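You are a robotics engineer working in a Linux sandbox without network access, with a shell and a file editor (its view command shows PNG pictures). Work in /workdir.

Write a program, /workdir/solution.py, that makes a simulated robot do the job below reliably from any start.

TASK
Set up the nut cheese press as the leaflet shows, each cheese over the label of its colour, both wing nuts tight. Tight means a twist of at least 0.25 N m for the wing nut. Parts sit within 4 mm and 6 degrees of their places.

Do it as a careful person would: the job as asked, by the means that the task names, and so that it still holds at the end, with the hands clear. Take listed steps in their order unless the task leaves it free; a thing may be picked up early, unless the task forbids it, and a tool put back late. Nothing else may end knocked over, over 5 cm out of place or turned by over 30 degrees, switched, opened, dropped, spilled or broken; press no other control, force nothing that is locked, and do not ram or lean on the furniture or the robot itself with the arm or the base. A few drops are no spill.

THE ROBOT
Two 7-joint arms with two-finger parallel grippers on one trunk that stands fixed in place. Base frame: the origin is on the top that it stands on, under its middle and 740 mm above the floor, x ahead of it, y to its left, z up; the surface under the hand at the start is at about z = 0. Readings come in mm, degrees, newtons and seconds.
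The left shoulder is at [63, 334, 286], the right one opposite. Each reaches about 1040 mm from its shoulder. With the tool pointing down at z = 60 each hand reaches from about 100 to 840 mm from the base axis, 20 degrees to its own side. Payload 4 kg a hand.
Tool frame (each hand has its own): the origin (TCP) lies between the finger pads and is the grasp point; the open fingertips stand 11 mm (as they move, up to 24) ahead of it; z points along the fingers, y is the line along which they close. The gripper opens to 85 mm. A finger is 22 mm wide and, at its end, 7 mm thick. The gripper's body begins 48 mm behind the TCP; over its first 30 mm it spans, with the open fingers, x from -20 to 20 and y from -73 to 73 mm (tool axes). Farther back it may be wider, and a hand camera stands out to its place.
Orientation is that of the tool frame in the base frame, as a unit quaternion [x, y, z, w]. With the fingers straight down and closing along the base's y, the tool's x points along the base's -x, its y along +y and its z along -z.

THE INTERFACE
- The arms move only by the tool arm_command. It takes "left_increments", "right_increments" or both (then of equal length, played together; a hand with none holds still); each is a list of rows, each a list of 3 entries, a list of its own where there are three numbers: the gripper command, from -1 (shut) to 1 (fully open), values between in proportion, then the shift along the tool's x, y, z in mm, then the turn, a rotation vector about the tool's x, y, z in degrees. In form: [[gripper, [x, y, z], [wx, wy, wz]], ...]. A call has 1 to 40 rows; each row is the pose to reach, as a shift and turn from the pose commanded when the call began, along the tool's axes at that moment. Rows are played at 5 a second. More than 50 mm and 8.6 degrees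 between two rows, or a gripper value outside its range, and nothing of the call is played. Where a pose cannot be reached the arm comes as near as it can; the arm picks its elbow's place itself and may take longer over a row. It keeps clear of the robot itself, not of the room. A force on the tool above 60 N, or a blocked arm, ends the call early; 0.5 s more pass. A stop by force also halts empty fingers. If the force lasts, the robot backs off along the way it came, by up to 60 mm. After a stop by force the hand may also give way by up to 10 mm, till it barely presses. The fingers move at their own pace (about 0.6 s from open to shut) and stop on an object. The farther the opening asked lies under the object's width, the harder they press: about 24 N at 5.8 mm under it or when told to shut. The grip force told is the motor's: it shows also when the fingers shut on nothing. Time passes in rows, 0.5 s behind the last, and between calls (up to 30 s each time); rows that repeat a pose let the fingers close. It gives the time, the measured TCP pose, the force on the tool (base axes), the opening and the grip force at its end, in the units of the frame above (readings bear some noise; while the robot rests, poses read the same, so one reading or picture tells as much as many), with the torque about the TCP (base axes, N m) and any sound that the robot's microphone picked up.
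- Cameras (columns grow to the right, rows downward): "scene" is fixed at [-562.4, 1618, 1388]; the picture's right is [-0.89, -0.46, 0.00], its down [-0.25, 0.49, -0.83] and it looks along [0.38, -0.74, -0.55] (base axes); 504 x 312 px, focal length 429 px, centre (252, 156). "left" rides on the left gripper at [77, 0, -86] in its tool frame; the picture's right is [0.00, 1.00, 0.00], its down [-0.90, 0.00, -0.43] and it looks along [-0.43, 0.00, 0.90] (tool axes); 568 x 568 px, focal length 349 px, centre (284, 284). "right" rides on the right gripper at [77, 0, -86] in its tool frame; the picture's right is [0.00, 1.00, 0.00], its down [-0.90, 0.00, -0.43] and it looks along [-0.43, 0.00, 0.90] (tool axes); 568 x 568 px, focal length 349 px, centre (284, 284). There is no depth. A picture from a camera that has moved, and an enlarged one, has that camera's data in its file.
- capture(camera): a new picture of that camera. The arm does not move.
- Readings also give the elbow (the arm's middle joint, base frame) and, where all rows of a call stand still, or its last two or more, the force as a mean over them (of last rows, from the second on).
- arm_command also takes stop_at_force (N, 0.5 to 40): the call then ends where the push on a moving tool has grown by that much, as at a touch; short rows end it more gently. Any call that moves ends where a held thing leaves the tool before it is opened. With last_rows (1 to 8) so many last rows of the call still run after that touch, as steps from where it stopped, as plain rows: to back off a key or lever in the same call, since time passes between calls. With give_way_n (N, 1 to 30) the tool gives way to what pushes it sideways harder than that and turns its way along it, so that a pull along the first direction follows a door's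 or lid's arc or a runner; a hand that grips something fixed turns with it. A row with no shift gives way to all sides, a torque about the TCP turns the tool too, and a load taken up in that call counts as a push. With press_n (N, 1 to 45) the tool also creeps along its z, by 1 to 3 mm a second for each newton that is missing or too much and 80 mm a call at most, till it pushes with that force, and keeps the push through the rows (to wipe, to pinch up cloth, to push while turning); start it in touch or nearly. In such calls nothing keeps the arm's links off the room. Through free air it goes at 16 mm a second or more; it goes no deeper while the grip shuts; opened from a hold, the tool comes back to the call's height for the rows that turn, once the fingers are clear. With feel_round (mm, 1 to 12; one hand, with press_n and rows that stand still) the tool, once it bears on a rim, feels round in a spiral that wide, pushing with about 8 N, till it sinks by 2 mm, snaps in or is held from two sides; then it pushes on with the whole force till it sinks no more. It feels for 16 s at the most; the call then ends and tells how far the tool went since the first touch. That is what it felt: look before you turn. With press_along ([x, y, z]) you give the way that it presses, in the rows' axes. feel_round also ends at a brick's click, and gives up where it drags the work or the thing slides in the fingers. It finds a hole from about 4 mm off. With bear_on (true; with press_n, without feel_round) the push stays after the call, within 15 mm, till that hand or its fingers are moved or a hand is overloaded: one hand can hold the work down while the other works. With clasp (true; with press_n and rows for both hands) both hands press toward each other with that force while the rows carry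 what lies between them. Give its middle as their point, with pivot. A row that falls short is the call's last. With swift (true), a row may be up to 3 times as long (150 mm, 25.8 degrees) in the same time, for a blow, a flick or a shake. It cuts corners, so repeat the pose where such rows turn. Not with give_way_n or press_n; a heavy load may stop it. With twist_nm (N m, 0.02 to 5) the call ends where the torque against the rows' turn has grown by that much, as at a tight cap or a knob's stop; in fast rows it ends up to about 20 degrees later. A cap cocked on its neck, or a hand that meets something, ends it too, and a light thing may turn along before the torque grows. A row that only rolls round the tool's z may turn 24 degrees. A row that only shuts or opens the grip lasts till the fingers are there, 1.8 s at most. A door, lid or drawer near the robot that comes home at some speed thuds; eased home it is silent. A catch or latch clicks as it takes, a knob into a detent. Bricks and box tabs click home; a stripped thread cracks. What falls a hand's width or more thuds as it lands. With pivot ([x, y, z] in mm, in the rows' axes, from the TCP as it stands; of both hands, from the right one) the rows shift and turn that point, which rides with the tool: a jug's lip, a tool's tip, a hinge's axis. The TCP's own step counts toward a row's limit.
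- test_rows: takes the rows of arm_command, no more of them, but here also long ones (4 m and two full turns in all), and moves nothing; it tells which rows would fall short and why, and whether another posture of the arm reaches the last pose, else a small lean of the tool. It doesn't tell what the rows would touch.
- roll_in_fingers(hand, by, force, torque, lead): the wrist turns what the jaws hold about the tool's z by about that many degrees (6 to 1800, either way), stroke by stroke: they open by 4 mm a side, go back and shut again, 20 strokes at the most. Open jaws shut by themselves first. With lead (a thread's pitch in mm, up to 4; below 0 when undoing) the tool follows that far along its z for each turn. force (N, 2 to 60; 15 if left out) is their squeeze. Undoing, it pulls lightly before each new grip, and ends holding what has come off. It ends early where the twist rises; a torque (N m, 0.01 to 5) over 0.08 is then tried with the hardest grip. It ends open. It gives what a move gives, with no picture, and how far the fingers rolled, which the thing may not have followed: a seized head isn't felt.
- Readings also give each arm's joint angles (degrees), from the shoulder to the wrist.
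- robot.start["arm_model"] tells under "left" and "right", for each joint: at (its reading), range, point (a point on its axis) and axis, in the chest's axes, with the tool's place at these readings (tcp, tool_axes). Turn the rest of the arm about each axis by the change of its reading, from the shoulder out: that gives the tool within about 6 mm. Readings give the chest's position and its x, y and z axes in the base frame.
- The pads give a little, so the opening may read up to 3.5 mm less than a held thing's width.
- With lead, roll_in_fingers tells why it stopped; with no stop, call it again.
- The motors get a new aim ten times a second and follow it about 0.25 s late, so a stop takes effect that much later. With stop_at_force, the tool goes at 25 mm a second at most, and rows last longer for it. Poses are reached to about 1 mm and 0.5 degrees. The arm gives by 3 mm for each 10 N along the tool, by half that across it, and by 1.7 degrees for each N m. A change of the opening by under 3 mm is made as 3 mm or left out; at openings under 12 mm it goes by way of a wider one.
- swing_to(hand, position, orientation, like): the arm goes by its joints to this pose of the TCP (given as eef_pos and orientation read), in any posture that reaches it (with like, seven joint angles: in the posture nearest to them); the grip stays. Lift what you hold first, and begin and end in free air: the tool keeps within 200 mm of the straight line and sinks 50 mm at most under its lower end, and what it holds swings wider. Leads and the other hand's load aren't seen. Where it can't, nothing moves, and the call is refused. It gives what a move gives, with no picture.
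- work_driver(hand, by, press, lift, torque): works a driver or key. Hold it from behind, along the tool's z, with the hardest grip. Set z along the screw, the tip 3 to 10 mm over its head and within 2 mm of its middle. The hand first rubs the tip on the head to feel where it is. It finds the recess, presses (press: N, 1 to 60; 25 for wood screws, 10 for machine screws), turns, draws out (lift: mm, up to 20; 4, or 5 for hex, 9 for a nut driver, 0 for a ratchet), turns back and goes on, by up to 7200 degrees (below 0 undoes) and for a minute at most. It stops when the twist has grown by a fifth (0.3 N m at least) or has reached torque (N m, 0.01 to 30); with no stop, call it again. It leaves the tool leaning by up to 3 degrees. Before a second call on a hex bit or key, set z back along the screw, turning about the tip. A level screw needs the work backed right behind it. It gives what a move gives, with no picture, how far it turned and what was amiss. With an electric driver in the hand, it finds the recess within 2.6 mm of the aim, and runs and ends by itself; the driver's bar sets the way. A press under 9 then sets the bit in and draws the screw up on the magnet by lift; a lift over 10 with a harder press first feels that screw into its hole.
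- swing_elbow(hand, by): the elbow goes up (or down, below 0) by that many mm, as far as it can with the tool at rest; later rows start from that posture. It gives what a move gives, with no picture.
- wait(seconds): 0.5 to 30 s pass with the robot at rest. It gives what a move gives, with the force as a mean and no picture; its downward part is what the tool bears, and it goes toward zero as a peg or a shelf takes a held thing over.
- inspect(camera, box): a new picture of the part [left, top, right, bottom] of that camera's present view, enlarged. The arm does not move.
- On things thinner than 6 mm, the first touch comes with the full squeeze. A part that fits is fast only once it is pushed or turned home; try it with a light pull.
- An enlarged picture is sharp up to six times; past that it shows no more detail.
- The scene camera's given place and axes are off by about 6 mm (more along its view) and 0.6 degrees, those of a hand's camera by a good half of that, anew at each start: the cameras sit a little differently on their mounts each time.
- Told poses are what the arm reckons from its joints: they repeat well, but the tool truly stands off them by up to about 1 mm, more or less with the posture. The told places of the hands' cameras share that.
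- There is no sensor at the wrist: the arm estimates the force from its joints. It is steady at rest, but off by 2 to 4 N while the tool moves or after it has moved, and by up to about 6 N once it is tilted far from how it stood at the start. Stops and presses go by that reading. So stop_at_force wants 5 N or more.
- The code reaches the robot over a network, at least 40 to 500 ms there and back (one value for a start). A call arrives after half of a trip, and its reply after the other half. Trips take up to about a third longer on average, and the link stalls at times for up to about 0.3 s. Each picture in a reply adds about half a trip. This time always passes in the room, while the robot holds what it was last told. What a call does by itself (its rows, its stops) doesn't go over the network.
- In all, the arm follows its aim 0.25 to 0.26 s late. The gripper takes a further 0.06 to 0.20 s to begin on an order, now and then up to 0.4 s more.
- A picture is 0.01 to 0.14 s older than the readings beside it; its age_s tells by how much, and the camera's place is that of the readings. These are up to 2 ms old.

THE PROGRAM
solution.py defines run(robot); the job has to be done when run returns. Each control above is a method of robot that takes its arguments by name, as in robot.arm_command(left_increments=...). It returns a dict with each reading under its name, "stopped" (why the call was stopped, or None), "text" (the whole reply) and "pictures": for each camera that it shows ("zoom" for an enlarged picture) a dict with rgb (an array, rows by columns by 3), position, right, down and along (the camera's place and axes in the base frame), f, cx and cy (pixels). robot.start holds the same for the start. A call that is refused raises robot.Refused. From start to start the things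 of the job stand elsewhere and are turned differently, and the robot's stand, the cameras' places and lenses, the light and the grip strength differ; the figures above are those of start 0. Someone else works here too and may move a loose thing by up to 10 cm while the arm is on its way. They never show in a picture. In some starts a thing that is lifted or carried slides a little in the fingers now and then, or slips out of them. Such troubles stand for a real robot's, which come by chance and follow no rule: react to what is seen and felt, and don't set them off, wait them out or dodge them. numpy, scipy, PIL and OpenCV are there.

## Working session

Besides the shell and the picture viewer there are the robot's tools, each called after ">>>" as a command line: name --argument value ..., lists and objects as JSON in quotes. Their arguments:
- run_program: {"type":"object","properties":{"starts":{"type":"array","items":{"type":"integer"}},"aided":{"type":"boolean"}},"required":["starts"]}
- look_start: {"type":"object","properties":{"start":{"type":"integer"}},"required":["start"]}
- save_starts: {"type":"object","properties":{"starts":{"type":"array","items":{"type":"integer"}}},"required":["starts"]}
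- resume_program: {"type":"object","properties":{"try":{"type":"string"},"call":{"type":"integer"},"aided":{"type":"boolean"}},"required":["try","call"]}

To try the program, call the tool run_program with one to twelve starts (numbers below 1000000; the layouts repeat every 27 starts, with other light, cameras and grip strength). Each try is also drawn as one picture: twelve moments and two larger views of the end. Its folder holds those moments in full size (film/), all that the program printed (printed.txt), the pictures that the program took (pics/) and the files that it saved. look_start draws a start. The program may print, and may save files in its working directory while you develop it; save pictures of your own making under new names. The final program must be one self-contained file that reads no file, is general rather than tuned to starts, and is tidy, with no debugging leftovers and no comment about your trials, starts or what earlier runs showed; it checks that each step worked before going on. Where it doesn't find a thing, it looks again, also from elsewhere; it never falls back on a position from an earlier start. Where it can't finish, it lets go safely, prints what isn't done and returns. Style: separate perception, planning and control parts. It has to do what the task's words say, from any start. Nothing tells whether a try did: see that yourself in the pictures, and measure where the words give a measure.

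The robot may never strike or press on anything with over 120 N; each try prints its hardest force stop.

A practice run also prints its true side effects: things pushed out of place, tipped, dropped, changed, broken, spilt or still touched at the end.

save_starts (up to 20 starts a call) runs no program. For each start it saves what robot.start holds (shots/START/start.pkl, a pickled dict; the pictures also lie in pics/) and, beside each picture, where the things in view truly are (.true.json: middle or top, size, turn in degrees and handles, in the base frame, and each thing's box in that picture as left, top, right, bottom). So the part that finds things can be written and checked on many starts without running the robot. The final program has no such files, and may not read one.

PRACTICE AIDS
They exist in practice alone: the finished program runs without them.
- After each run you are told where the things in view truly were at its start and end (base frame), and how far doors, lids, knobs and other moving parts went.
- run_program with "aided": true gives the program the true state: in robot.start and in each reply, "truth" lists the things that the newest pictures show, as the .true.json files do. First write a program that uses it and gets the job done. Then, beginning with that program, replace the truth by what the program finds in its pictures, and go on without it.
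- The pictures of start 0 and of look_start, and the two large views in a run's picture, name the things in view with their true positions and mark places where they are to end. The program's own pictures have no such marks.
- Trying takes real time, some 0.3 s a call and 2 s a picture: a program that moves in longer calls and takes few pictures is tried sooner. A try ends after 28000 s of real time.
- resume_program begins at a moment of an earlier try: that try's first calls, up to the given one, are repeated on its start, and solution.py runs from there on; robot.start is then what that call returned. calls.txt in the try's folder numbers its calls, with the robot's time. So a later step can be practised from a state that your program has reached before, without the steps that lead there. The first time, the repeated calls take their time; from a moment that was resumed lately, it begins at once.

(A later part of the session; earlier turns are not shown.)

```bash
cd /workdir; cat dev/src/7_job.py
```

```text
# =========================================================================================== job

class PressMoved(Mishap):
    """The press has to be found anew."""


class GiveUp(Exception):
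    """The job cannot be finished."""


class Seat(collections.namedtuple('Seat', 'base place entry')):
    """Where a part goes: the part that it is aligned with, its place in that part's frame, and how far above
    that place it first meets its guide."""

    @property
    def pose(self):
        return levelled(self.base.pose @ rigid(self.place))


# Stances from which each hand surveys its side of the counter, further ones for what those don't show,
# the areas that it searches, and what it is to find there.
SURVEYS = {'left': [(450, -10, 280, 0, 0, 10), (270, -20, 200, 0, 0, -10), (410, 280, 265, 90, 0, 0),
                    (385, 290, 200, 170, 0, 0), (350, 280, 135, 250, 0, 0)],
           'right': [(420, -340, 265, 70, 0, 0), (420, -360, 265, 170, 0, 0), (380, -330, 195, 270, 0, 0),
                     (340, -320, 135, 200, 0, 0)]}
SECOND_LOOKS = {'left': [(440, 380, 220, 200, 0, 0), (450, 170, 220, 120, 0, 0), (420, -40, 250, 60, 0, 0),
                         (260, 40, 230, 20, 0, 0)],
                'right': [(450, -440, 200, 150, 0, 0), (450, -220, 200, 230, 0, 0), (430, 0, 250, 290, 0, 0),
                          (260, -90, 230, 330, 0, 0)]}
AREAS = {'left': [(170, -180), (560, 480)], 'right': [(170, -570), (600, 200)]}
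PARTS = {'left': [('drip pan', PAN, 1), ('slab', SLAB, 1), ('drain plate', PLATE, 3), ('mould', MOULD, 3)],
         'right': [('bar', BAR, 1), ('plunger', PLUNGER, 3), ('cheese', CHEESE, 3), ('spring', SPRING, 2),
                   ('wing nut', NUT, 2)]}

# Before a part goes on a rod it is held to one side, so that the camera sees the rod's end.
ASIDE = {BAR: (0, 34, 0), SPRING: (-8, 12, -8), NUT: (-8, 14, -8)}
NUT_START, PITCH = 153.7, 1.25
TWIST, PROOF_TWIST = 0.45, 0.35     # N m: to tighten a nut with, and to try it with afterwards


class Job:
    def __init__(self, robot):
        self.left, self.right = Arm(robot, 'left'), Arm(robot, 'right')
        self.scene = Scene()
        self.labels, self.tight = None, []

    @property
    def slab(self):
        return self.scene.press[0]

    # ---- getting about

    def travel(self, arm, goal, opening=None):
        """Take the hand and its load to the goal."""
        other = self.right if arm is self.left else self.left
        if abs(other.pose[1, 3] - goal[1, 3]) < 280 and abs(other.pose[1, 3]) < 370:
            self.park(other)
        if not arm.load:
            arm.unwind()
        opening = arm.opening if opening is None else opening
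        extra = apply(inverse(arm.hold), arm.load.shape.skin) if arm.load else hand_points(round(opening))
        route = plan_route(self.scene.terrain(arm.load), arm.side, arm.aim, goal,
                           np.vstack([hand_points(round(arm.width)), extra]), arm.load is not None)
        stopped = arm.play(route, [arm.opening] * min(2, len(route) - 1) + [opening] * max(1, len(route) - 2))
        if stopped or (arm.load and not arm.holding):
            raise Mishap(stopped or f'the {arm.load.name} slipped out')
        if np.linalg.norm((arm.pose - goal)[:3, 3]) > 12:
            raise Mishap('the arm has fallen short')
        arm.raise_elbow()

    def look_from(self, arm, poses):
        """Views from the poses, or from as near to them as the hand gets."""
        views = []
        for pose in poses:
            try:
                self.travel(arm, pose, 85)
            except Mishap as mishap:
                self.recover(mishap)
            views.append(arm.look())
        return views

    def park(self, arm):
        yaw = np.clip(arm.yaw, 60, 300)
        self.travel(arm, hand_pose((420, 380 * np.sign(SHOULDERS[arm.side][1]), 230, yaw, 0, 0)))

    def arm_for(self, thing):
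        """The arm whose side the thing belongs to, unless it lies too far over on the other."""
        on_the_left = any(shape is thing.shape for _, shape, _ in PARTS['left'])
        return self.left if thing.middle[1] > (-150 if on_the_left else 170) else self.right

    # ---- finding things

    def survey(self):
        """Find all the parts and read the labels."""
        middle_views = []
        for arm, shapes in ((self.left, (PLATE, MOULD)), (self.right, (CHEESE, PLUNGER))):
            area, views = AREAS[arm.side], self.look_from(arm, map(hand_pose, SURVEYS[arm.side]))
            arm.mount = calibrate(views[-4:], shapes, area)
            for view in views:
                view.set_mount(arm.mount)
            middle_views = middle_views or views[:2]
            self.scene.add_tray(views, (370, 300 * np.sign(SHOULDERS[arm.side][1])) + np.array([[-90], [90]]),
                                with_rails=arm is self.right)
            for thorough in (False, True):
                missing = [name for name, shape, count in PARTS[arm.side] if not self.scene.discover(
                    name, shape, count, views + middle_views * (shape is SPRING), area, thorough)]
                if missing and not thorough:
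                    views = views[-2:] + self.look_from(arm, map(hand_pose, SECOND_LOOKS[arm.side]))
            if missing:
                raise GiveUp(f'I cannot find every {missing[0]}')
        self.scene.press = self.scene.all(SLAB)
        self.labels = read_labels(self.slab, middle_views[1:], [])
        if self.labels is None:
            fronts = [hand_pose((*self.slab.middle[:2] - (75, aside), 190, 20, 0, -10)) for aside in (-50, 50)]
            self.labels = read_labels(self.slab, self.look_from(self.left, fronts), self.scene.besides(self.slab))
        log('labels', self.labels, [t.tint for t in self.scene.all(CHEESE)])  #DEV
        if self.labels is None:
            raise GiveUp('I cannot read the labels')

    def outlooks(self, thing):
        """Views in which to search for a thing, each set with the area to search; from near at first, then all over."""
        for height, reach in ((150, 120), (250, 240)):
            arm = self.arm_for(thing)
            poses = viewpoints(self.scene.terrain(), arm.side, thing.middle, thing.middle[2] / 3 + height, arm.yaw)
            if poses:
                yield self.look_from(arm, poses), thing.middle[:2] + np.array([[-reach], [reach]])
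        for arm in sorted((self.left, self.right), key=lambda arm: arm is not self.arm_for(thing)):
            for stance in SECOND_LOOKS[arm.side]:
                poses = viewpoints(self.scene.terrain(), arm.side, stance[:2], stance[2], arm.yaw)
                if poses:
                    yield self.look_from(arm, poses), stance[:2] + np.array([[-160], [160]])

    def relocate(self, thing, seat=None):
        """Look for a thing that is not where it was; tell whether it turns out to sit on the seat."""
        for views, area in self.outlooks(thing):
            if seat and self.scene.sits(thing, seat.pose, views):
                return True
            if self.scene.seek(thing, views, area):
                return False
        raise GiveUp(f'I have lost the {thing.name}')

    def sight_rods(self, arm):
        """Correct the place and the turn of the press from a near view of each rod's end."""
        def over(rod):
            return hand_pose((*apply(self.slab.pose, (rod, 0, ROD_TOP + 40)), np.clip(arm.yaw, 90, 270), 0, 0))

        for _ in range(2):
            if all(self.scene.follow_rod(*self.look_from(arm, [over(rod)])) for rod in RODS[::-1]):
                break
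            self.relocate(self.slab)

    def sight(self, seat, part, view):
        """Correct the place of the seat from a picture of it; a long part in the hand hides too much for fine work.

        The part that bears the seat has some play, so the aim is drawn a little toward its due place on the slab.
        """
        if part.shape in ASIDE and self.scene.follow_rod(view):
            return
        slab_seen = self.scene.follow(self.slab, [view], trust=3 * (part.shape in (PAN, BAR)))
        due = seat.pose
        if seat.base is not self.slab and self.scene.follow(seat.base, [view]):
            pull = 0.7 * slab_seen * (due - seat.pose)[:3, 3]
            self.scene.move(self.slab, shifted(self.slab.pose, unit(pull) * min(np.linalg.norm(pull), 0.8)))
        elif not slab_seen:
            raise PressMoved('the press is not where it was')

    # ---- taking and placing

    def take(self, arm, part, grip, destinations):
        """Grasp the part so that it can be let go at one of the destinations; tell whether there is room for that."""
        for _ in range(4):
            terrain = ROOM if part in self.scene.press else self.scene.terrain(part)
            tool = plan_grasp(terrain, arm.side, part, grip, destinations, arm.yaw)
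            if tool is None:
                return False
            hold, before = inverse(part.pose) @ tool, part.middle
            self.travel(arm, shifted(tool, max(60, part.shape.radius) * UP), grip.approach)
            view = arm.look()
            if not self.scene.follow(part, [view]):
                raise (PressMoved if part in self.scene.press else Mishap)(f'the {part.name} is not where it was')
            strays = self.scene.strays(view)
            for stray in strays:
                self.relocate(stray)
            if not strays and np.linalg.norm(part.middle - before) < 3:
                break
        else:
            raise Mishap('things do not stay in their places')
        tool = part.pose @ hold
        gap = (tool - arm.pose)[:3, 3]
        arm.play(arm.line(nudged(arm.aim, gap + 26 * UP, turn_of(tool @ inverse(arm.pose))[2] * UP)))
        gap = (tool - arm.pose)[:3, 3]
        if arm.lower(-gap[2], gap[:2], step=5) and arm.pose[2, 3] > tool[2, 3] + 2:
            raise Mishap(f'the fingers met something at the {part.name}')
        if not arm.close_on(part, grip):
            raise Mishap(f'the fingers missed the {part.name}')
        return True

    def look_at_load(self, arm):
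        """See how the load sits in the fingers.  Returns the view."""
        part, view = arm.load, arm.look()
        if not arm.holding:
            raise Mishap(f'the {part.name} slipped out')
        seen = as_held(part, view, self.scene.besides(part))
        log('held', part.name, seen.fit, arm.pose[:3, :3].T @ (seen.middle - part.middle), turn_of(inverse(part.pose) @ seen.pose), truth_gap(seen))  #DEV
        if seen.fit < 0.3:
            raise Mishap(f'I cannot make out the {part.name} in the fingers')
        part.fit = seen.fit
        if seen.fit > GOOD_FIT:
            part.pose, arm.hold = seen.pose, inverse(seen.pose) @ arm.pose
        return view

    def carry(self, arm, seat):
        """Bring the load upright over its seat, and look at both."""
        part = arm.load
        for _ in range(3 if part.shape in ASIDE else 2):
            destination, yaw = self.release_pose(arm, part, seat), arm.yaw
            if part.shape is NUT:
                yaw = bearing(destination[:3, 3] - SHOULDERS[arm.side]) + 270
            tool = plan_release(self.scene.terrain(part), arm.side, part.shape, arm.grip, destination, arm.hold, yaw)
            if tool is None:
                raise Mishap(f'the {part.name} cannot be set down as it is held')
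            above = seat.pose[2, 3] + seat.entry + CLEARANCE - destination[2, 3]
            self.travel(arm, shifted(tool @ rigid(ASIDE.get(part.shape, (0, 0, 0))), above * UP))
            self.sight(seat, part, self.look_at_load(arm))
            if lean_of(part.pose) < (1.2 if part.shape is BAR else 2.5):
                break

    @staticmethod
    def release_pose(arm, part, seat):
        """Where the part is let go: one that goes into a mould when the fingers are just over the rim, a nut
        turned so that the wrist is free to go on by half a turn."""
        if part.shape is NUT:
            return rigid(seat.pose[:3, 3], (bearing(seat.pose[:3, 3] - SHOULDERS[arm.side]) + 90) * UP)
        if seat.base.shape is MOULD:
            grip = GRIPS[part.shape]
            tips = apply(arm.hold, hand_points(round(grip.width)))[:, 2].min() if arm.load else grip.tips[0]
            return shifted(seat.pose, max(0, seat.entry - tips + 1.5) * UP)
        return seat.pose

    def align(self, arm, seat):
        """Bring the load from over its seat to just above the guide."""
        part = arm.load
        turn = wrapped(bearing(seat.pose[:3, 0]) - bearing(part.pose[:3, 0]), 180) * (part.shape in (PAN, BAR))
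        for above in (CLEARANCE, 5)[part.shape not in ASIDE:]:
            arm.play(arm.line(nudged(arm.aim, (seat.pose - part.pose)[:3, 3] + (seat.entry + above) * UP, turn * UP), 20))
            turn = 0
        log('entry', (seat.pose - part.pose)[:3, 3], wrapped(bearing(seat.pose[:3, 0]) - bearing(part.pose[:3, 0]), 180))  #DEV

    @staticmethod
    def sink(arm, goal, step):
        """Lower the load gently to a pose right under it.  Returns by how much it has stopped short."""
        gap = (goal - arm.load.pose)[:3, 3]
        arm.lower(-gap[2], gap[:2], step)
        log('seat', arm.load.name, (goal - arm.load.pose)[:3, 3], arm.force)  #DEV
        return (arm.load.pose - goal)[2, 3]

    def insert(self, arm, seat, attempt):
        """Lower the load into its guide; tell whether it is in far enough to be let go.

        If it stops short it may have been pushed up in the fingers, so it is looked at and lowered once more.
        """
        part, tolerance = arm.load, min(4, seat.entry / 2.4)

        def is_down():
            return (part.pose - self.release_pose(arm, part, seat))[2, 3] <= tolerance

        def depth():
            return seat.entry - (part.pose - seat.pose)[2, 3]

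        for retry in range(2):
            goal = self.release_pose(arm, part, seat)
            self.sink(arm, shifted(goal, -2 * np.allclose(goal, seat.pose) * UP), 5 if seat.entry > 20 else 3)
            if not is_down() and not retry:
                self.look_at_load(arm)
            if is_down() or depth() < 3:
                break
        if not is_down() and attempt and part.shape is not CHEESE:
            arm.feel_in(10)
        return is_down() or depth() > 12

    def thread_bar(self, arm, seat, attempt):
        """Work the bar down the rods, keeping it level; tell whether it is far enough down to be let go.

        If an end stays on top of its rod, the next attempt is aimed a little to one side, turning about the other.
        """
        bar, goal, reach = arm.load, shifted(seat.pose, (seat.entry - 10) * UP), 3
        for _ in range(4):
            if self.sink(arm, goal, 4) > 4:
                arm.feel_in(8, reach)
            self.look_at_load(arm)
            low, high = sorted(apply(bar.pose, grid(RODS, [0], [0])), key=lambda end: end[2])
            log('ends', low[2], high[2])  #DEV
            if not BAR_SEAT + 4 < high[2] < ROD_TOP - 5:
                break
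            arm.play(arm.line(nudged(arm.aim, 0, righting(bar.pose), apply(inverse(arm.hold), BAR.middle))))
            goal, reach = shifted(bar.pose, (BAR_SEAT - 2 - bar.pose[2, 3]) * UP), 1.5
        if low[2] < ROD_TOP - 5 <= high[2]:
            turn = 0.45 * (attempt + 1) * (-1) ** attempt
            self.scene.move(self.slab, nudged(self.slab.pose, 0, turn * UP, apply(inverse(self.slab.pose), low)))
        return high[2] < ROD_TOP - 12

    def start_nut(self, arm, seat, attempt):
        """Set the nut on its rod and give it half a turn; tell whether the thread has taken."""
        self.sink(arm, shifted(seat.pose, -2 * UP), 3)
        if attempt > 1:
            arm.feel_in(8)
        turns = [nudged(arm.aim, 0, -turn * UP, inverse(arm.hold)[:3, 3]) for turn in np.linspace(7.5, 180, 24)]
        arm.play(turns, press_n=5, twist_nm=TWIST)
        return arm.tug()

    def put(self, arm, seat):
        """Put the load on its seat and let go.  One that does not show plainly in the fingers gets one attempt."""
        part = arm.load
        engage = {BAR: self.thread_bar, NUT: self.start_nut}.get(part.shape, self.insert)
        for attempt in range(4):
            self.carry(arm, seat)
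            self.align(arm, seat)
            if engage(arm, seat, attempt):
                return arm.let_go()
            if part.fit < GOOD_FIT:
                break
        raise Mishap(f'the {part.name} does not go on')

    def set_aside(self, arm, spots=None):
        """Stand the load on one of the spots, or on a free place nearby."""
        part, terrain = arm.load, self.scene.terrain(arm.load)
        for lift, spot in itertools.product((0, 4, 10), spots or free_spots(terrain, part)):
            tool = plan_release(terrain, arm.side, part.shape, arm.grip, shifted(spot, lift * UP), arm.hold, arm.yaw)
            if tool is not None:
                self.travel(arm, shifted(tool, CLEARANCE * UP))
                arm.lower(CLEARANCE + 3)
                return arm.let_go()
        raise Mishap(f'I find no place for the {part.name}')

    def back_off(self, arm):
        """After a mishap: get the hand free and empty."""
        if arm.holding and arm.load not in self.scene.press:
            with contextlib.suppress(Mishap):
                return self.set_aside(arm)
            if arm.holding:
                arm.lower(arm.load.pose[2, 3])
        if arm.load:
            arm.let_go(30)
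        else:
            arm.play(arm.line(shifted(arm.aim, 30 * UP), 15))

    def shift_aside(self, part):
        """Move a part to a free place; tell whether the fingers have room for that."""
        arm = self.arm_for(part)
        try:
            for part.pose, grip, spots in makeshifts(self.scene, arm.side, part):
                if self.take(arm, part, grip, spots):
                    self.look_at_load(arm)
                    self.set_aside(arm, spots)
                    return True
            return False
        except Mishap as mishap:
            self.recover(mishap)
            self.relocate(part)
            return True

    def make_room(self, part, seat):
        """Deal with a part that cannot be taken as it has to be held: if it would be but for its loose
        neighbours, move one of those, and else the part itself."""
        arm, neighbours = self.arm_for(part), self.scene.neighbours(part)
        hemmed_in = not tipped(part) and plan_grasp(self.scene.terrain(part, *neighbours), arm.side, part, GRIPS[part.shape],
                                                    [self.release_pose(arm, part, seat)], arm.yaw) is not None
        if not any(map(self.shift_aside, [*neighbours, part] if hemmed_in else [part, *neighbours])):
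            raise Mishap(f'the fingers have no room at the {part.name}')

    def attempt(self, part, seat, again):
        """One go at getting the part on its seat; tell whether it sits there.

        After a go that failed the part has to be looked for, and a long one may have pushed the press.
        """
        if again and self.relocate(part, part.shape is not NUT and seat):
            return True
        arm = self.arm_for(part)
        if part.shape is BAR or (again and part.shape is PAN):
            self.sight_rods(arm)
        if tipped(part) or not self.take(arm, part, GRIPS[part.shape], [self.release_pose(arm, part, seat)]):
            self.make_room(part, seat)
            return False
        self.put(arm, seat)
        return part.shape is NUT or self.scene.sits(part, seat.pose, [arm.look()])

    def install(self, part, seat):
        """Get the part on its seat, whatever befalls it on the way."""
        log('=====', part.name)  #DEV
        for attempt in range(10):
            try:
                if self.attempt(part, seat, again=attempt > 0):
                    part.pose = part.pose if part.shape is NUT else seat.pose
                    return self.scene.press.append(part)
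            except Mishap as mishap:
                self.recover(mishap)
        raise GiveUp(f'the {part.name} will not go into its place')

    def recover(self, mishap):
        print('Trying again:', mishap)
        log('MISHAP', mishap)  #DEV
        for arm in (self.left, self.right):
            if arm.load or arm.pose[2, 3] < 200:
                self.back_off(arm)
        if isinstance(mishap, PressMoved):
            self.relocate(self.slab)

    def install_each(self, shape, seats):
        """Fill the seats, each with the nearest loose part of the shape.  Returns the parts."""
        for seat in seats:
            loose = [thing for thing in self.scene.all(shape) if thing not in self.scene.press]
            self.install(min(loose, key=lambda thing: np.linalg.norm(thing.middle - seat.pose[:3, 3])), seat)
        return self.scene.press[-len(seats):]

    # ---- the wing nuts

    @staticmethod
    def regrip(arm, nut, turn_back=0, shift=(0, 0, 0)):
        """Open the fingers wider than the wings, turn back, and take hold of the nut again."""
        arm.load = None
        arm.play([arm.aim] + arm.roll(-turn_back, 15, shift), GRIPS[NUT].release)
        arm.raise_elbow()
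        if not arm.close_on(nut, GRIPS[NUT]):
            raise Mishap('the fingers missed the wing nut')

    def screw(self, nut, strokes):
        """Turn a nut down by so many half turns at the most; tell whether it has come tight.

        A hand that is off the rod's axis is dragged across by twice that much in a half turn, which shows
        how to centre it for the next.  A rise of the twist counts only if a slow turn in a fresh grip meets it too.
        """
        arm, drag, tight = self.right, np.zeros(3), False
        nut.pose = levelled(nut.pose)
        if not self.take(arm, nut, GRIPS[NUT], [nut.pose]):
            raise Mishap('the wing nut is out of reach')
        for _ in range(strokes):
            if wrist_turn(arm.aim, arm.side) < 150:
                self.regrip(arm, nut, 180, drag * (0.4, 0.4, 0))
            start, near_seat = arm.pose, nut.pose[2, 3] < NUT_START - 5
            by = min(180, wrist_turn(arm.aim, arm.side) - 90)
            log('nut', nut.pose[:3, 3], bearing(nut.pose[:3, 0]), drag)  #DEV
            resisted = arm.play(arm.roll(by, 7.5 if near_seat else 15, sink=PITCH * by / 360), twist_nm=TWIST)
            drag = (arm.pose - start)[:3, 3] * (by > 150 and not resisted)
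            if resisted:
                self.regrip(arm, nut)
                tight = 'torque' in (arm.play(arm.roll(15, 1.5), twist_nm=PROOF_TWIST) or '')
                if tight:
                    break
        arm.let_go()
        if tight and nut.pose[2, 3] > NUT_START - 3:
            raise Mishap('the wing nut sticks before it is down')
        return tight

    def tighten(self, nuts):
        """Turn the nuts down by turns, so that the bar stays level, till both are tight."""
        for strokes, nut in itertools.product((10, 8, 8, 8, 8), nuts):
            try:
                if nut not in self.tight and self.screw(nut, strokes):
                    self.tight.append(nut)
            except Mishap as mishap:
                self.recover(mishap)
        if len(self.tight) < len(nuts):
            raise GiveUp('a wing nut does not come tight')

    # ---- the leaflet's steps

    def assemble(self):
        self.survey()
        slab, cheeses = self.slab, matched(self.scene.all(CHEESE), self.labels)
        pan, = self.install_each(PAN, [Seat(slab, (0, 0, 19), 4.2)])
        plates = self.install_each(PLATE, [Seat(pan, (x, 0, 4.3), 3.3) for x in SLOTS])
        moulds = self.install_each(MOULD, [Seat(plate, (0, 0, 8), 6) for plate in plates])
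        for cheese, mould in zip(cheeses, moulds):
            self.install(cheese, Seat(mould, (0, 0, 6), 42))
        self.install_each(PLUNGER, [Seat(mould, (0, 0, 30), 18) for mould in moulds])
        self.install_each(BAR, [Seat(slab, (0, 0, BAR_SEAT), ROD_TOP - BAR_SEAT)])
        self.install_each(SPRING, [Seat(slab, (x, 0, 117), ROD_TOP - 117) for x in RODS])
        nuts = self.install_each(NUT, [Seat(slab, (x, 0, NUT_START), ROD_TOP - NUT_START) for x in RODS])
        self.tighten(nuts[::-1])

    def stand_clear(self):
        """Empty both hands, and then take them away from the work."""
        loaded = [arm for arm in (self.left, self.right) if arm.load]
        for step, arms in ((self.back_off, loaded), (self.park, (self.left, self.right))):
            for arm in arms:
                with contextlib.suppress(Mishap):
                    step(arm)

    def undone(self):
        loose = [thing.name for thing in self.scene.besides(*self.scene.press)] if self.labels is not None else ['all']
        return f'parts not in place: {", ".join(loose) or "none"}; wing nuts not tight: {2 - len(self.tight)}'


def run(robot):
    job = Job(robot)
    try:
        job.assemble()
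    except (GiveUp, Mishap) as reason:
        print(f'Not done, as {reason} ({job.undone()})')
    else:
        print('The press is set up, with both wing nuts tight.')
    job.stand_clear()
```

```bash
cd /workdir; cat dev/src/6_control.py; cat dev/src/4_search.py
```

```text
# ======================================================================================= control

class Mishap(Exception):
    """A step went wrong and may be tried again."""


class Arm:
    """One arm with its gripper and camera.

    `pose` is the tool's measured pose and `aim` the commanded one.  While a part is in the hand, `load` is
    that part, `grip` how it was taken and `hold` the tool's pose in its frame.
    """

    def __init__(self, robot, side):
        self.robot, self.side = robot, side
        self.mount, self.opening, self.aim = np.eye(4), 85.0, np.eye(4)
        self.load = self.grip = self.hold = None
        self.read({**robot.start, 'stopped': None})

    def order(self, control, **arguments):
        try:
            return getattr(self.robot, control)(**arguments)
        except self.robot.Refused as refusal:
            raise Mishap(f'the robot refuses: {refusal}') from None

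    def read(self, reply, pressed=False):
        """Take in the readings.  A touch or a press leaves the commanded pose at the height reached."""
        def reading(name):
            return np.array(reply[f'{self.side}_{name}'], float)

        self.pose = rigid(reading('eef_pos'), Rotation.from_quat(reading('orientation')).as_rotvec(degrees=True))
        self.width, self.squeeze = float(reading('grip_width')), float(reading('gripper_force'))
        self.joints, self.swivel = reading('joint angles'), swivel_of(reading('elbow'), self.pose, self.side)
        self.force = reading('force')  #DEV
        stopped = reply['stopped'] or ''
        if stopped or pressed:
            self.aim = shifted(self.aim, (self.pose - self.aim)[2, 3] * UP)
        lag = inverse(self.aim) @ self.pose
        if 'measured' in stopped or np.linalg.norm(lag[:3, 3]) > 4.5 or np.linalg.norm(turn_of(lag)) > 1.5:
            self.aim = self.pose.copy()
        if self.load:
            self.load.pose = self.pose @ inverse(self.hold)

    @property
    def yaw(self):
        return stance_of(self.aim, self.side)[3]

    @property
    def holding(self):
        return self.load is not None and -3.5 < self.width - self.grip.width < 4.5 and self.squeeze > 1

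    def play(self, poses, openings=None, **guards):
        """Move through the poses, a row each.  Returns why the move was stopped, or None."""
        openings = np.broadcast_to(self.opening if openings is None else openings, len(poses))
        for first in range(0, len(poses), 40):
            batch = list(zip(poses, openings))[first:first + 40]
            steps = [(inverse(self.aim) @ pose, opening) for pose, opening in batch]
            rows = [[float(opening / 42.5 - 1), step[:3, 3].tolist(), turn_of(step).tolist()]
                    for step, opening in steps]
            reply = self.order('arm_command', **{f'{self.side}_increments': rows}, **guards)
            self.aim, self.opening = batch[-1]
            log_move(self, reply, len(rows), guards)  #DEV
            self.read(reply, 'press_n' in guards)
            if reply['stopped']:
                return reply['stopped']
        return None

    def line(self, goal, step=45):
        """Poses on the straight way to a goal that is turned but little from the aim."""
        stances = between([stance_of(self.aim, self.side), stance_of(goal, self.side)], step, 8)
        return [hand_pose(stance) for stance in stances]

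    def roll(self, by, step, shift=(0, 0, 0), sink=0.0):
        """Poses that shift the tool and then roll it clockwise about its own axis, while it goes on by `sink`."""
        parts = np.linspace(0, 1, int(np.ceil(abs(by) / step)) + 1)
        return [shifted(self.aim, shift) @ rigid(part * sink * UP, part * by * UP) for part in parts]

    def lower(self, depth, sideways=(0, 0), step=4):
        """Go down gently till something is felt or the depth is reached."""
        above = shifted(self.aim, (*sideways, 0))
        drops = np.linspace(0, depth, max(1, int(np.ceil(depth / step))) + 1)[1:]
        return self.play([shifted(above, -drop * UP) for drop in drops], stop_at_force=7)

    def feel_in(self, force, reach=3):
        """Feel round for the opening that the load has just missed, and push it in."""
        self.play([self.aim] * 2, press_n=force, press_along=(-self.aim[2, :3]).tolist(), feel_round=reach)

    def tug(self):
        """Pull lightly on the load; tell whether it is fast."""
        rest = self.aim
        fast = self.play([shifted(rest, lift * UP) for lift in range(1, 10)], stop_at_force=8) and self.holding
        if fast:
            self.play([rest])
        return bool(fast)

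    def close_on(self, part, grip):
        """Shut the fingers on the part; tell whether they hold it."""
        self.play([self.aim], grip.squeeze)
        hold = inverse(part.pose) @ self.pose
        self.load, self.grip = part, grip
        self.hold = hold @ rigid((0, apply(inverse(hold), part.shape.middle)[1], 0))
        return self.holding

    def let_go(self, lift=55):
        opening, self.load = self.grip.release, None
        self.play([self.aim] + self.line(shifted(self.aim, lift * UP), 20), opening)

    def raise_elbow(self):
        """Keep the elbow from wandering sideways, where the room has a shelf and a camera post."""
        for _ in range(4):
            if abs(self.swivel) < 18:
                break
            self.read(self.order('swing_elbow', hand=self.side, by=200))
            log('elbow', self.swivel)  #DEV

    def unwind(self):
        """Get back into the plain posture if the last joint is wound the other way round, the elbow is stuck low
        or the wrist has flipped over."""
        self.raise_elbow()
        last = self.joints[6] * np.sign(SHOULDERS[self.side][1])
        if self.joints[5] > 0 and abs(self.swivel) < 60 and abs(last + wrist_turn(self.aim, self.side) - 180) < 180:
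            return
        place = np.array([330, 0.6 * SHOULDERS[self.side][1], 330])
        self.play(self.line(shifted(self.aim, (place - self.aim[:3, 3]) * UP)))
        if self.joints[5] > 0:
            self.play(self.roll(-last, 20))
            self.raise_elbow()
        if self.joints[5] < 0 or abs(self.swivel) > 60:
            self.play(self.line(shifted(self.aim, place - self.aim[:3, 3])))
            self.read(self.order('swing_to', hand=self.side, position=place.tolist(), orientation=[1, 0, 0, 0],
                                 like=[0, 20, 0, 90, 0, 70, 0]))
            self.aim = self.pose.copy()
        log('unwound', self.joints, self.swivel, stance_of(self.pose, self.side))  #DEV

    def look(self):
        picture = self.order('capture', camera=self.side)['pictures'][self.side]
        return View(picture, self.pose, self.width, self.mount)


def overhead(views, xs, ys, height, colour):
    """The views laid on a level plane and summed up, as four maps: the two parts of the edge normal
    at twice its angle, the likeness to the colour, and how many views show the spot."""
    plane = grid(xs, ys, [height]).reshape(len(xs), len(ys), 3)
    maps = np.zeros((4, len(xs), len(ys)), np.float32)
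    for view in views:
        pixels = view.project(plane)
        blur = max(0.6, 0.5 * (xs[1] - xs[0]) * view.focal / (view.eye[2] - height))
        rgb = sample(cv2.GaussianBlur(view.rgb, (0, 0), blur), pixels)
        gx, gy = (cv2.Sobel(rgb, -1, 1 - dy, dy, scale=1 / 8) for dy in (1, 0))
        xx, xy, yy = (np.einsum('ijk,ijk->ij', a, b) / 3 for a, b in ((gx, gx), (gx, gy), (gy, gy)))
        norm = xx + yy + (2 + 0.025 * rgb[..., 1]) ** 2
        shown = cv2.erode(sample(view.clear, pixels), np.ones((3, 3), np.uint8))
        maps += shown * np.array([(xx - yy) / norm, 2 * xy / norm, likeness(sample(view.tints, pixels), colour),
                                  np.ones_like(norm)])
    return maps


def thinned(points, count):
    return points[np.unique(np.linspace(0, len(points) - 1, count).astype(int))]


def search(shape, views, area, rests):
    """Yield likely poses of the shape over the area (a pair of corners), the best first; it lies in one of the `rests`."""
    cell = np.clip(shape.radius / 20, 1.25, 4)
    rim = int(np.linalg.norm(shape.skin, axis=1).max() / cell) + 2
    xs, ys = (np.arange(low - rim * cell, high + rim * cell, cell) for low, high in np.transpose(area))
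    maps = functools.lru_cache(None)(lambda level: overhead(views, xs, ys, level * 2 * cell, shape.colour))

    def maps_at(point):
        i, j = rim + np.round(point[:2] / cell).astype(int)
        return maps(round(point[2] / 2 / cell))[:, i:i + len(xs) - 2 * rim, j:j + len(ys) - 2 * rim]

    def score(pose, edges):
        flat = unit(edges[:, 3:] @ pose[:2, :3].T)
        weights = evenly(flat)
        match, cover = 0, 0.4 * float(weights.sum())
        for point, (x, y), weight in zip(apply(pose, edges[:, :3]), flat.tolist(), weights.tolist()):
            cos, sin, _, shown = maps_at(point)
            match, cover = match + weight * (y * y - x * x) * cos - weight * 2 * x * y * sin, cover + weight * shown
        alike, shown = sum(maps_at(point)[2:] for point in apply(pose, thinned(shape.paint, 10)))
        return match / cover * (0.15 + alike / (shown + 2))

    poses, best, which = [], 0, 0
    for rest in rests:
        above = rest[:3, 3] + 1000 * UP
        points, tangents = shape.edges(apply(inverse(rest), above))
        seen = unhidden(apply(rest, points), above, [Thing('', shape, rest)]) & (np.abs(tangents @ rest[2, :3]) < 0.9)
        edges = thinned(np.hstack([points, tangents])[seen], 48)
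        period = shape.symmetry if abs(rest[2, 2]) > 0.9 else 360
        for yaw in np.arange(0, period or 1, np.degrees(1.5 * cell / shape.radius)):
            poses.append(rigid(turn=yaw * UP) @ rest)
            scores = score(poses[-1], edges)
            best, which = np.maximum(best, scores), np.where(scores > best, len(poses) - 1, which)
    while best.max() > 0.08:
        i, j = np.unravel_index(np.argmax(best), best.shape)
        log('   peak', best[i, j], xs[rim + i], ys[rim + j])  #DEV
        yield shifted(poses[which[i, j]], (xs[rim + i], ys[rim + j], 0))
        cv2.circle(best, (int(j), int(i)), int(14 / cell), 0, -1)


def candidates(name, shape, views, area, rests, others, count):
    """The likeliest things of the shape that lie on the free counter, clear of the others."""
    guesses = (Thing(name, shape, pose) for pose in search(shape, views, area, rests))
    return itertools.islice((guess for guess in guesses
                             if on_counter(guess) and not any(overlap(guess, other) for other in others)), count)


def tipped(thing):
    return lean_of(thing.pose) > 35


def slant_of(thing):
    """By how much the thing leans from the nearest way in which it can rest."""
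    return min((lean_of(thing.pose) - lean_of(rest) for rest in thing.shape.rests), key=abs)


def freedom_of(thing):
    """How far a thing that was seen before may be off, as it rests on its support."""
    shows_turn = thing.shape.symmetry or 20 < lean_of(thing.pose) < 160
    turn = 25 if thing.shape is NUT else 250 / thing.shape.radius
    return leeway((2.5, 2.5, 0), (0, 0, turn if shows_turn else 0))


def settled(guess, views, others, freedom, guesses=None):
    """The guess fitted again and again, as long as its fit grows."""
    best = fitted(guess, views, others, freedom, guesses)
    for _ in range(2):
        if 0.25 < best.fit < 0.6:
            best = max(best, fitted(best, views, others, freedom), key=lambda thing: thing.fit)
    return best


def overlap(thing, other):
    """Whether the two would take up the same room."""
    first, second = sorted((thing, other), key=lambda t: t.shape.radius)
    skin = first.shape.skin[::5]
    local = apply(inverse(second.pose) @ first.pose, np.vstack([skin, (skin + first.shape.middle) / 2]))
    inside = np.all((local > second.shape.low + 3) & (local < second.shape.high - 3), axis=1)
    if second.shape is SLAB:
        inside &= local[:, 2] < 16
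    elif not second.shape.symmetry:
        inside &= np.hypot(*local[:, :2].T) < second.shape.radius - 3
    return inside.mean() > 0.1


def same(thing, other):
    """Whether the thing is only the other seen again: in the same place, or a cheese of the same colour."""
    alike = thing.shape is other.shape is CHEESE and np.linalg.norm(thing.tint - other.tint) < 0.18
    return alike or overlap(thing, other)


def calibrate(views, shapes, area):
    """The camera's true seat on the hand, from views of a tray with three things of each of the shapes."""
    things = [thing for shape in shapes for thing in candidates('', shape, views, area, [rigid(TRAY_FLOOR * UP)], [], 3)]
    refine(things, views, [], leeway((3, 3, 0)), (7, 5, 4, 3, 2, 1.5), leeway((1.5, 1.5, 4), 0.3))
    things = [thing for thing in things if thing.fit > 0.3]
    refine(things, views, [], leeway((1, 1, 0)), (2, 1.5, 1, 1), leeway((0.7, 0.7, 2), 0.15))
    log('mount', views[0].mount[:3, 3], turn_of(views[0].mount), [round(t.fit, 2) for t in things])  #DEV
    return views[0].mount


def read_labels(slab, views, others):
    """The tints of the three labels on the slab's side, in the order of SLOTS; None if they don't show."""
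    for side in (-1, 1):
        patches = [apply(slab.pose, grid(slot + np.array([-19, -17, 17, 19]), [52 * side], (9, 12, 15)))
                   for slot in SLOTS]
        tints = [tints_at(patch, views, [slab, *others]) for patch in patches]
        if min(map(len, tints)) >= 6:
            tints = np.array([np.median(tint, axis=0) for tint in tints])
            if np.ptp(tints, axis=0).max() > 0.25:
                return tints
    return None


def matched(cheeses, labels):
    """The cheeses in the order of the labels that are nearest to their tints."""
    _, order = linear_sum_assignment([[((label - cheese.tint) ** 2).sum() for cheese in cheeses] for label in labels])
    return [cheeses[k] for k in order]


class Terrain:
    """A map of the heights of the things on the counter and of what stands behind and beside them."""
    CELL, CORNER, SIZE = 1.5, np.array([0.0, -780.0]), (540, 1000)

    def __init__(self, things):
        x, y = np.indices(self.SIZE) * self.CELL + self.CORNER[:, None, None]
        leaflet = np.clip((x - 528) * np.tan(np.radians(60)), 0, 280) * ((y > -262) & (y < 200))
        jars = 150 * (np.hypot(x - 665, np.maximum(y + 490, 0)) < 63)
        kitchen_roll, cloth, wall = 240 * (np.hypot(x - 660, y - 370) < 70), 40 * (y < -565), 300 * (x > 720)
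        self.heights = np.max([leaflet, jars, kitchen_roll, cloth, wall], axis=0).astype(np.float32)
        for thing in things:
            points = apply(thing.pose, thing.shape.fine_skin)
            np.maximum.at(self.heights, self.cells(points), points[:, 2])
        self.widened = {}

    def cells(self, points):
        return tuple(np.clip((points[:, :2] - self.CORNER) / self.CELL + 0.5, 0, np.array(self.SIZE) - 1).astype(int).T)

    def rise(self, points, margin):
        """How far the points would have to rise to clear all that stands within `margin` of them."""
        if margin not in self.widened:
            size = 2 * round(margin / self.CELL) + 1
            self.widened[margin] = cv2.dilate(self.heights, cv2.getStructuringElement(cv2.MORPH_ELLIPSE, (size, size)))
        return (self.widened[margin][self.cells(points)] - points[:, 2]).max()


ROOM = Terrain([])


def on_counter(thing):
    """Whether the thing is on the free counter; the leaflet behind it bears drawings of all the parts."""
    return ROOM.rise(np.array([thing.middle * (1, 1, 0)]), 0) < 12


class Scene:
    """What is known of the things on the counter.  `press` lists the slab and the parts that sit on it."""

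    def __init__(self):
        self.fixtures, self.things, self.press = [], [], []

    def all(self, shape):
        return [thing for thing in self.things if thing.shape is shape]

    def besides(self, *things):
        return [other for other in self.things if other not in things]

    def neighbours(self, part):
        """The loose things that stand close enough to the part to hinder the fingers, the nearest first."""
        skin = cKDTree(apply(part.pose, part.shape.skin)[:, :2])
        gaps = {other: skin.query(apply(other.pose, other.shape.skin)[:, :2])[0].min()
                for other in self.besides(part, *self.press)}
        return sorted((other for other in gaps if gaps[other] < 45), key=gaps.get)

    def terrain(self, *without):
        return Terrain(self.fixtures + self.besides(*without))

    def floor_at(self, point):
        on_tray = any(thing.shape is TRAY and thing.contains([[*point[:2], 2]])[0] for thing in self.fixtures)
        return TRAY_FLOOR if on_tray else 0.0

    def add_tray(self, views, area, with_rails):
        for tray in candidates('tray', TRAY, views, area, [np.eye(4)], [], 1):
            tray = settled(tray, views, [], freedom_of(tray))
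            log('tray', tray.fit, tray.pose[:3, 3], bearing(tray.pose[:3, 0]))  #DEV
            self.fixtures.append(tray)
            if with_rails:
                facing_away = rigid(tray.pose[:3, 3], wrapped(bearing(tray.pose[:3, 0]), 180) * UP)
                self.fixtures.append(Thing('rails', RAILS, facing_away))

    def find(self, name, shape, count, views, area, others):
        """Up to `count` things of the shape that stand upright in the area, clear of the others."""
        heights = (4, 12, 20) if shape is BAR else (0,) if shape is SLAB else (TRAY_FLOOR,)
        found = []
        for guess in candidates(name, shape, views, area, [rigid(z * UP) for z in heights], others, count + 5):
            if sum(thing.credit > 0.58 for thing in found) == count:
                break
            if shape is BAR:
                trial = settled(guess, views, others, leeway((4, 4, 4), (18, 4, 2), guess.pose[:3, :3]))
            else:
                guess.pose[2, 3] = self.floor_at(guess.middle)
                trial = settled(guess, views, others, freedom_of(guess))
            log('find', name, trial.fit, trial.pose[:3, 3], turn_of(trial.pose), trial.credit)  #DEV
            rivals = [thing for thing in found if overlap(trial, thing)]
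            if trial.credit > max([GOOD_FIT] + [rival.credit for rival in rivals]):
                found = [thing for thing in found if thing not in rivals] + [trial]
        return sorted(found, key=lambda thing: -thing.credit)[:count]

    def at_rest(self, guess, views, others):
        """The guess fitted as it lies flat on what is under it or, if that fits better, askew.

        It has to fit far better askew if there is nothing for it to lean on.
        """
        terrain, shape = Terrain(self.fixtures + others), guess.shape

        def rise(pose, margin=0):
            return terrain.rise(apply(pose, shape.skin), margin)

        def laid_flat(thing):
            pose = nudged(thing.pose, 0, unit(righting(thing.pose)) * slant_of(thing), shape.middle)
            thing = Thing(thing.name, shape, shifted(pose, rise(pose) * UP))
            return fitted(thing, views, others, freedom_of(thing))

        slants = [(0, 0, -sink, *axis) for axis in ring(18, 0, 6) for sink in (0, 8)]
        askew = settled(guess, views, others, leeway(3, 9), slants)
        flat = max(map(laid_flat, (guess, askew)), key=lambda thing: thing.credit)
        propped = askew.middle[2] + rise(askew.pose) < flat.middle[2] + rise(flat.pose, 4.5) + 1
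        supported = -5 < rise(askew.pose) < 12 or askew.credit > 0.6
        log('fallen', guess.name, guess.middle, askew.credit, askew.middle, lean_of(askew.pose), supported, 'flat', flat.credit, flat.middle, propped)  #DEV
        return askew if supported and askew.credit > flat.credit + (0.04 if propped else 0.15) else flat

    def find_fallen(self, name, shape, views, area, others):
        """A list of the one thing of the shape, if any, that lies in the area: upright, askew or tipped over,
        on the counter or on other things."""
        doubles = [other for other in others if other.shape is shape or {other.shape, shape} == {CHEESE, PLUNGER}]
        tops = {round(apply(part.pose, part.shape.height * UP)[2]) for part in self.press[1:]}
        found = []
        for levels, rest in itertools.product(([2], [12, 23, 32, *tops]), shape.rests):
            guesses = list(candidates(name, shape, views, area, [shifted(rest, z * UP) for z in levels], doubles, 36))
            guesses[2:] = sorted(guesses[2:], key=lambda guess: -fitted(guess, views, others, leeway(3, 9), []).credit)
            for guess in guesses[:4]:
                trial = self.at_rest(guess, views, others)
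                if trial.credit > GOOD_FIT and not any(same(trial, double) for double in doubles):
                    found.append(trial)
            if any(thing.credit > 0.65 for thing in found):
                break
        return sorted(found, key=lambda thing: thing.credit)[-1:]

    def discover(self, name, shape, count, views, area, thorough):
        """Add things of the shape till there are `count`; tell whether there are."""
        if len(self.all(shape)) < count:
            self.things += self.find(name, shape, count - len(self.all(shape)), views, area, self.things)
        for _ in range(thorough * (count - len(self.all(shape)))):
            self.things += self.find_fallen(name, shape, views, area, self.things)
        return len(self.all(shape)) == count

    def move(self, thing, pose):
        """Set a thing's pose; the press moves as a whole, but does not turn with a nut."""
        motion = rigid((pose - thing.pose)[:3, 3]) if thing.shape is NUT else pose @ inverse(thing.pose)
        for other in self.press * (thing in self.press):
            other.pose = motion @ other.pose
        thing.pose = pose

    def follow(self, thing, views, trust=0):
        """Correct the pose of a thing that is about where it was, unless it seems off by less than `trust`;
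        tell whether it is there.  One that was leaning may have settled since."""
        if abs(slant_of(thing)) > 4:
            seen = self.at_rest(thing, views, self.besides(thing))
        else:
            seen = fitted(thing, views, self.besides(thing), freedom_of(thing))
        log('follow', thing.name, seen.fit, seen.pose[:3, 3], seen.pose[:3, 3] - thing.pose[:3, 3], truth_gap(seen), bearing(seen.pose[:3, 0]))  #DEV
        if seen.fit > GOOD_FIT and np.linalg.norm(seen.middle - thing.middle) >= trust:
            self.move(thing, seen.pose)
        return seen.fit > GOOD_FIT

    def follow_rod(self, view):
        """Correct the place of the nearer rod, with the other kept on its line; tell whether the view shows it."""
        slab = self.press[0]
        place = min(RODS, key=lambda x: np.linalg.norm(apply(slab.pose, (x, 0, 0)) - view.eye))
        rod = Thing('rod', ROD, slab.pose @ rigid((place, 0, 0)))
        seen = fitted(rod, [view], self.besides(slab), leeway((1.5, 1.5, 0)))
        log('rod', seen.fit, (seen.pose - rod.pose)[:3, 3], seen.pose[:3, 3])  #DEV
        if seen.fit > 0.35:
            along, across, _ = apply(inverse(rod.pose), seen.pose[:3, 3])
            turn = np.degrees(across / (2 * place))
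            self.move(slab, nudged(slab.pose, along * slab.pose[:3, 0], turn * UP, (-place, 0, 0)))
        return seen.fit > 0.35

    def in_plain_view(self, thing, pose, view, share):
        """Whether the view would show the thing at this pose from above, with that share of its edges."""
        ghost = Thing(thing.name, thing.shape, pose)
        shown = len(visible_edges(ghost, view, self.besides(thing))[0]) / len(thing.shape.edges(1000 * UP)[0])
        return shown > share and unit(view.eye - ghost.middle)[2] > 0.5

    def strays(self, view):
        """The loose things that the view should show plainly, but doesn't."""
        strays = []
        for thing in self.besides(*self.press):
            others, ghost = self.besides(thing), Thing(thing.name, thing.shape, thing.pose)
            large = thing.shape.radius > 20 * view.pixel_size(thing.middle)
            if large and self.in_plain_view(thing, thing.pose, view, 0.4):
                refine([ghost], [view], others, freedom_of(thing), (4, 2.5, 1.5, 1))
                if ghost.fit < 0.3 and fitted(thing, [view], others, freedom_of(thing)).fit < 0.3:
                    strays.append(thing)
                    log('stray', thing.name, ghost.fit, truth_gap(thing))  #DEV
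        return strays

    def seek(self, thing, views, area):
        """Find a thing anew in the area; tell whether it is there."""
        if thing in self.press:
            found = self.find(thing.name, thing.shape, 1, views, area, self.besides(*self.press))
        else:
            found = self.find_fallen(thing.name, thing.shape, views, area, self.besides(thing))
        for seen in found:
            log('sought', thing.name, seen.fit, seen.middle, lean_of(seen.pose), truth_gap(seen))  #DEV
            turned_round = thing.shape.symmetry and seen.pose[:3, 0] @ thing.pose[:3, 0] < 0
            self.move(thing, seen.pose @ rigid(turn=180 * bool(turned_round) * UP))
        return bool(found)

    def sits(self, part, pose, views):
        """Whether the views show the part at this pose."""
        views = [view for view in views if self.in_plain_view(part, pose, view, 0.28)]
        if not views:
            return False
        seen = fitted(Thing(part.name, part.shape, pose), views, self.besides(part), leeway(1.5, (1.5, 1.5, 1)))
        off = (seen.pose - pose)[:3, 3]
        log('check', part.name, seen.fit, off, lean_of(seen.pose), truth_gap(seen))  #DEV
        return seen.fit > 0.5 and np.hypot(*off[:2]) < 3.5 and abs(off[2]) < 2.8 and lean_of(seen.pose) < 5
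```

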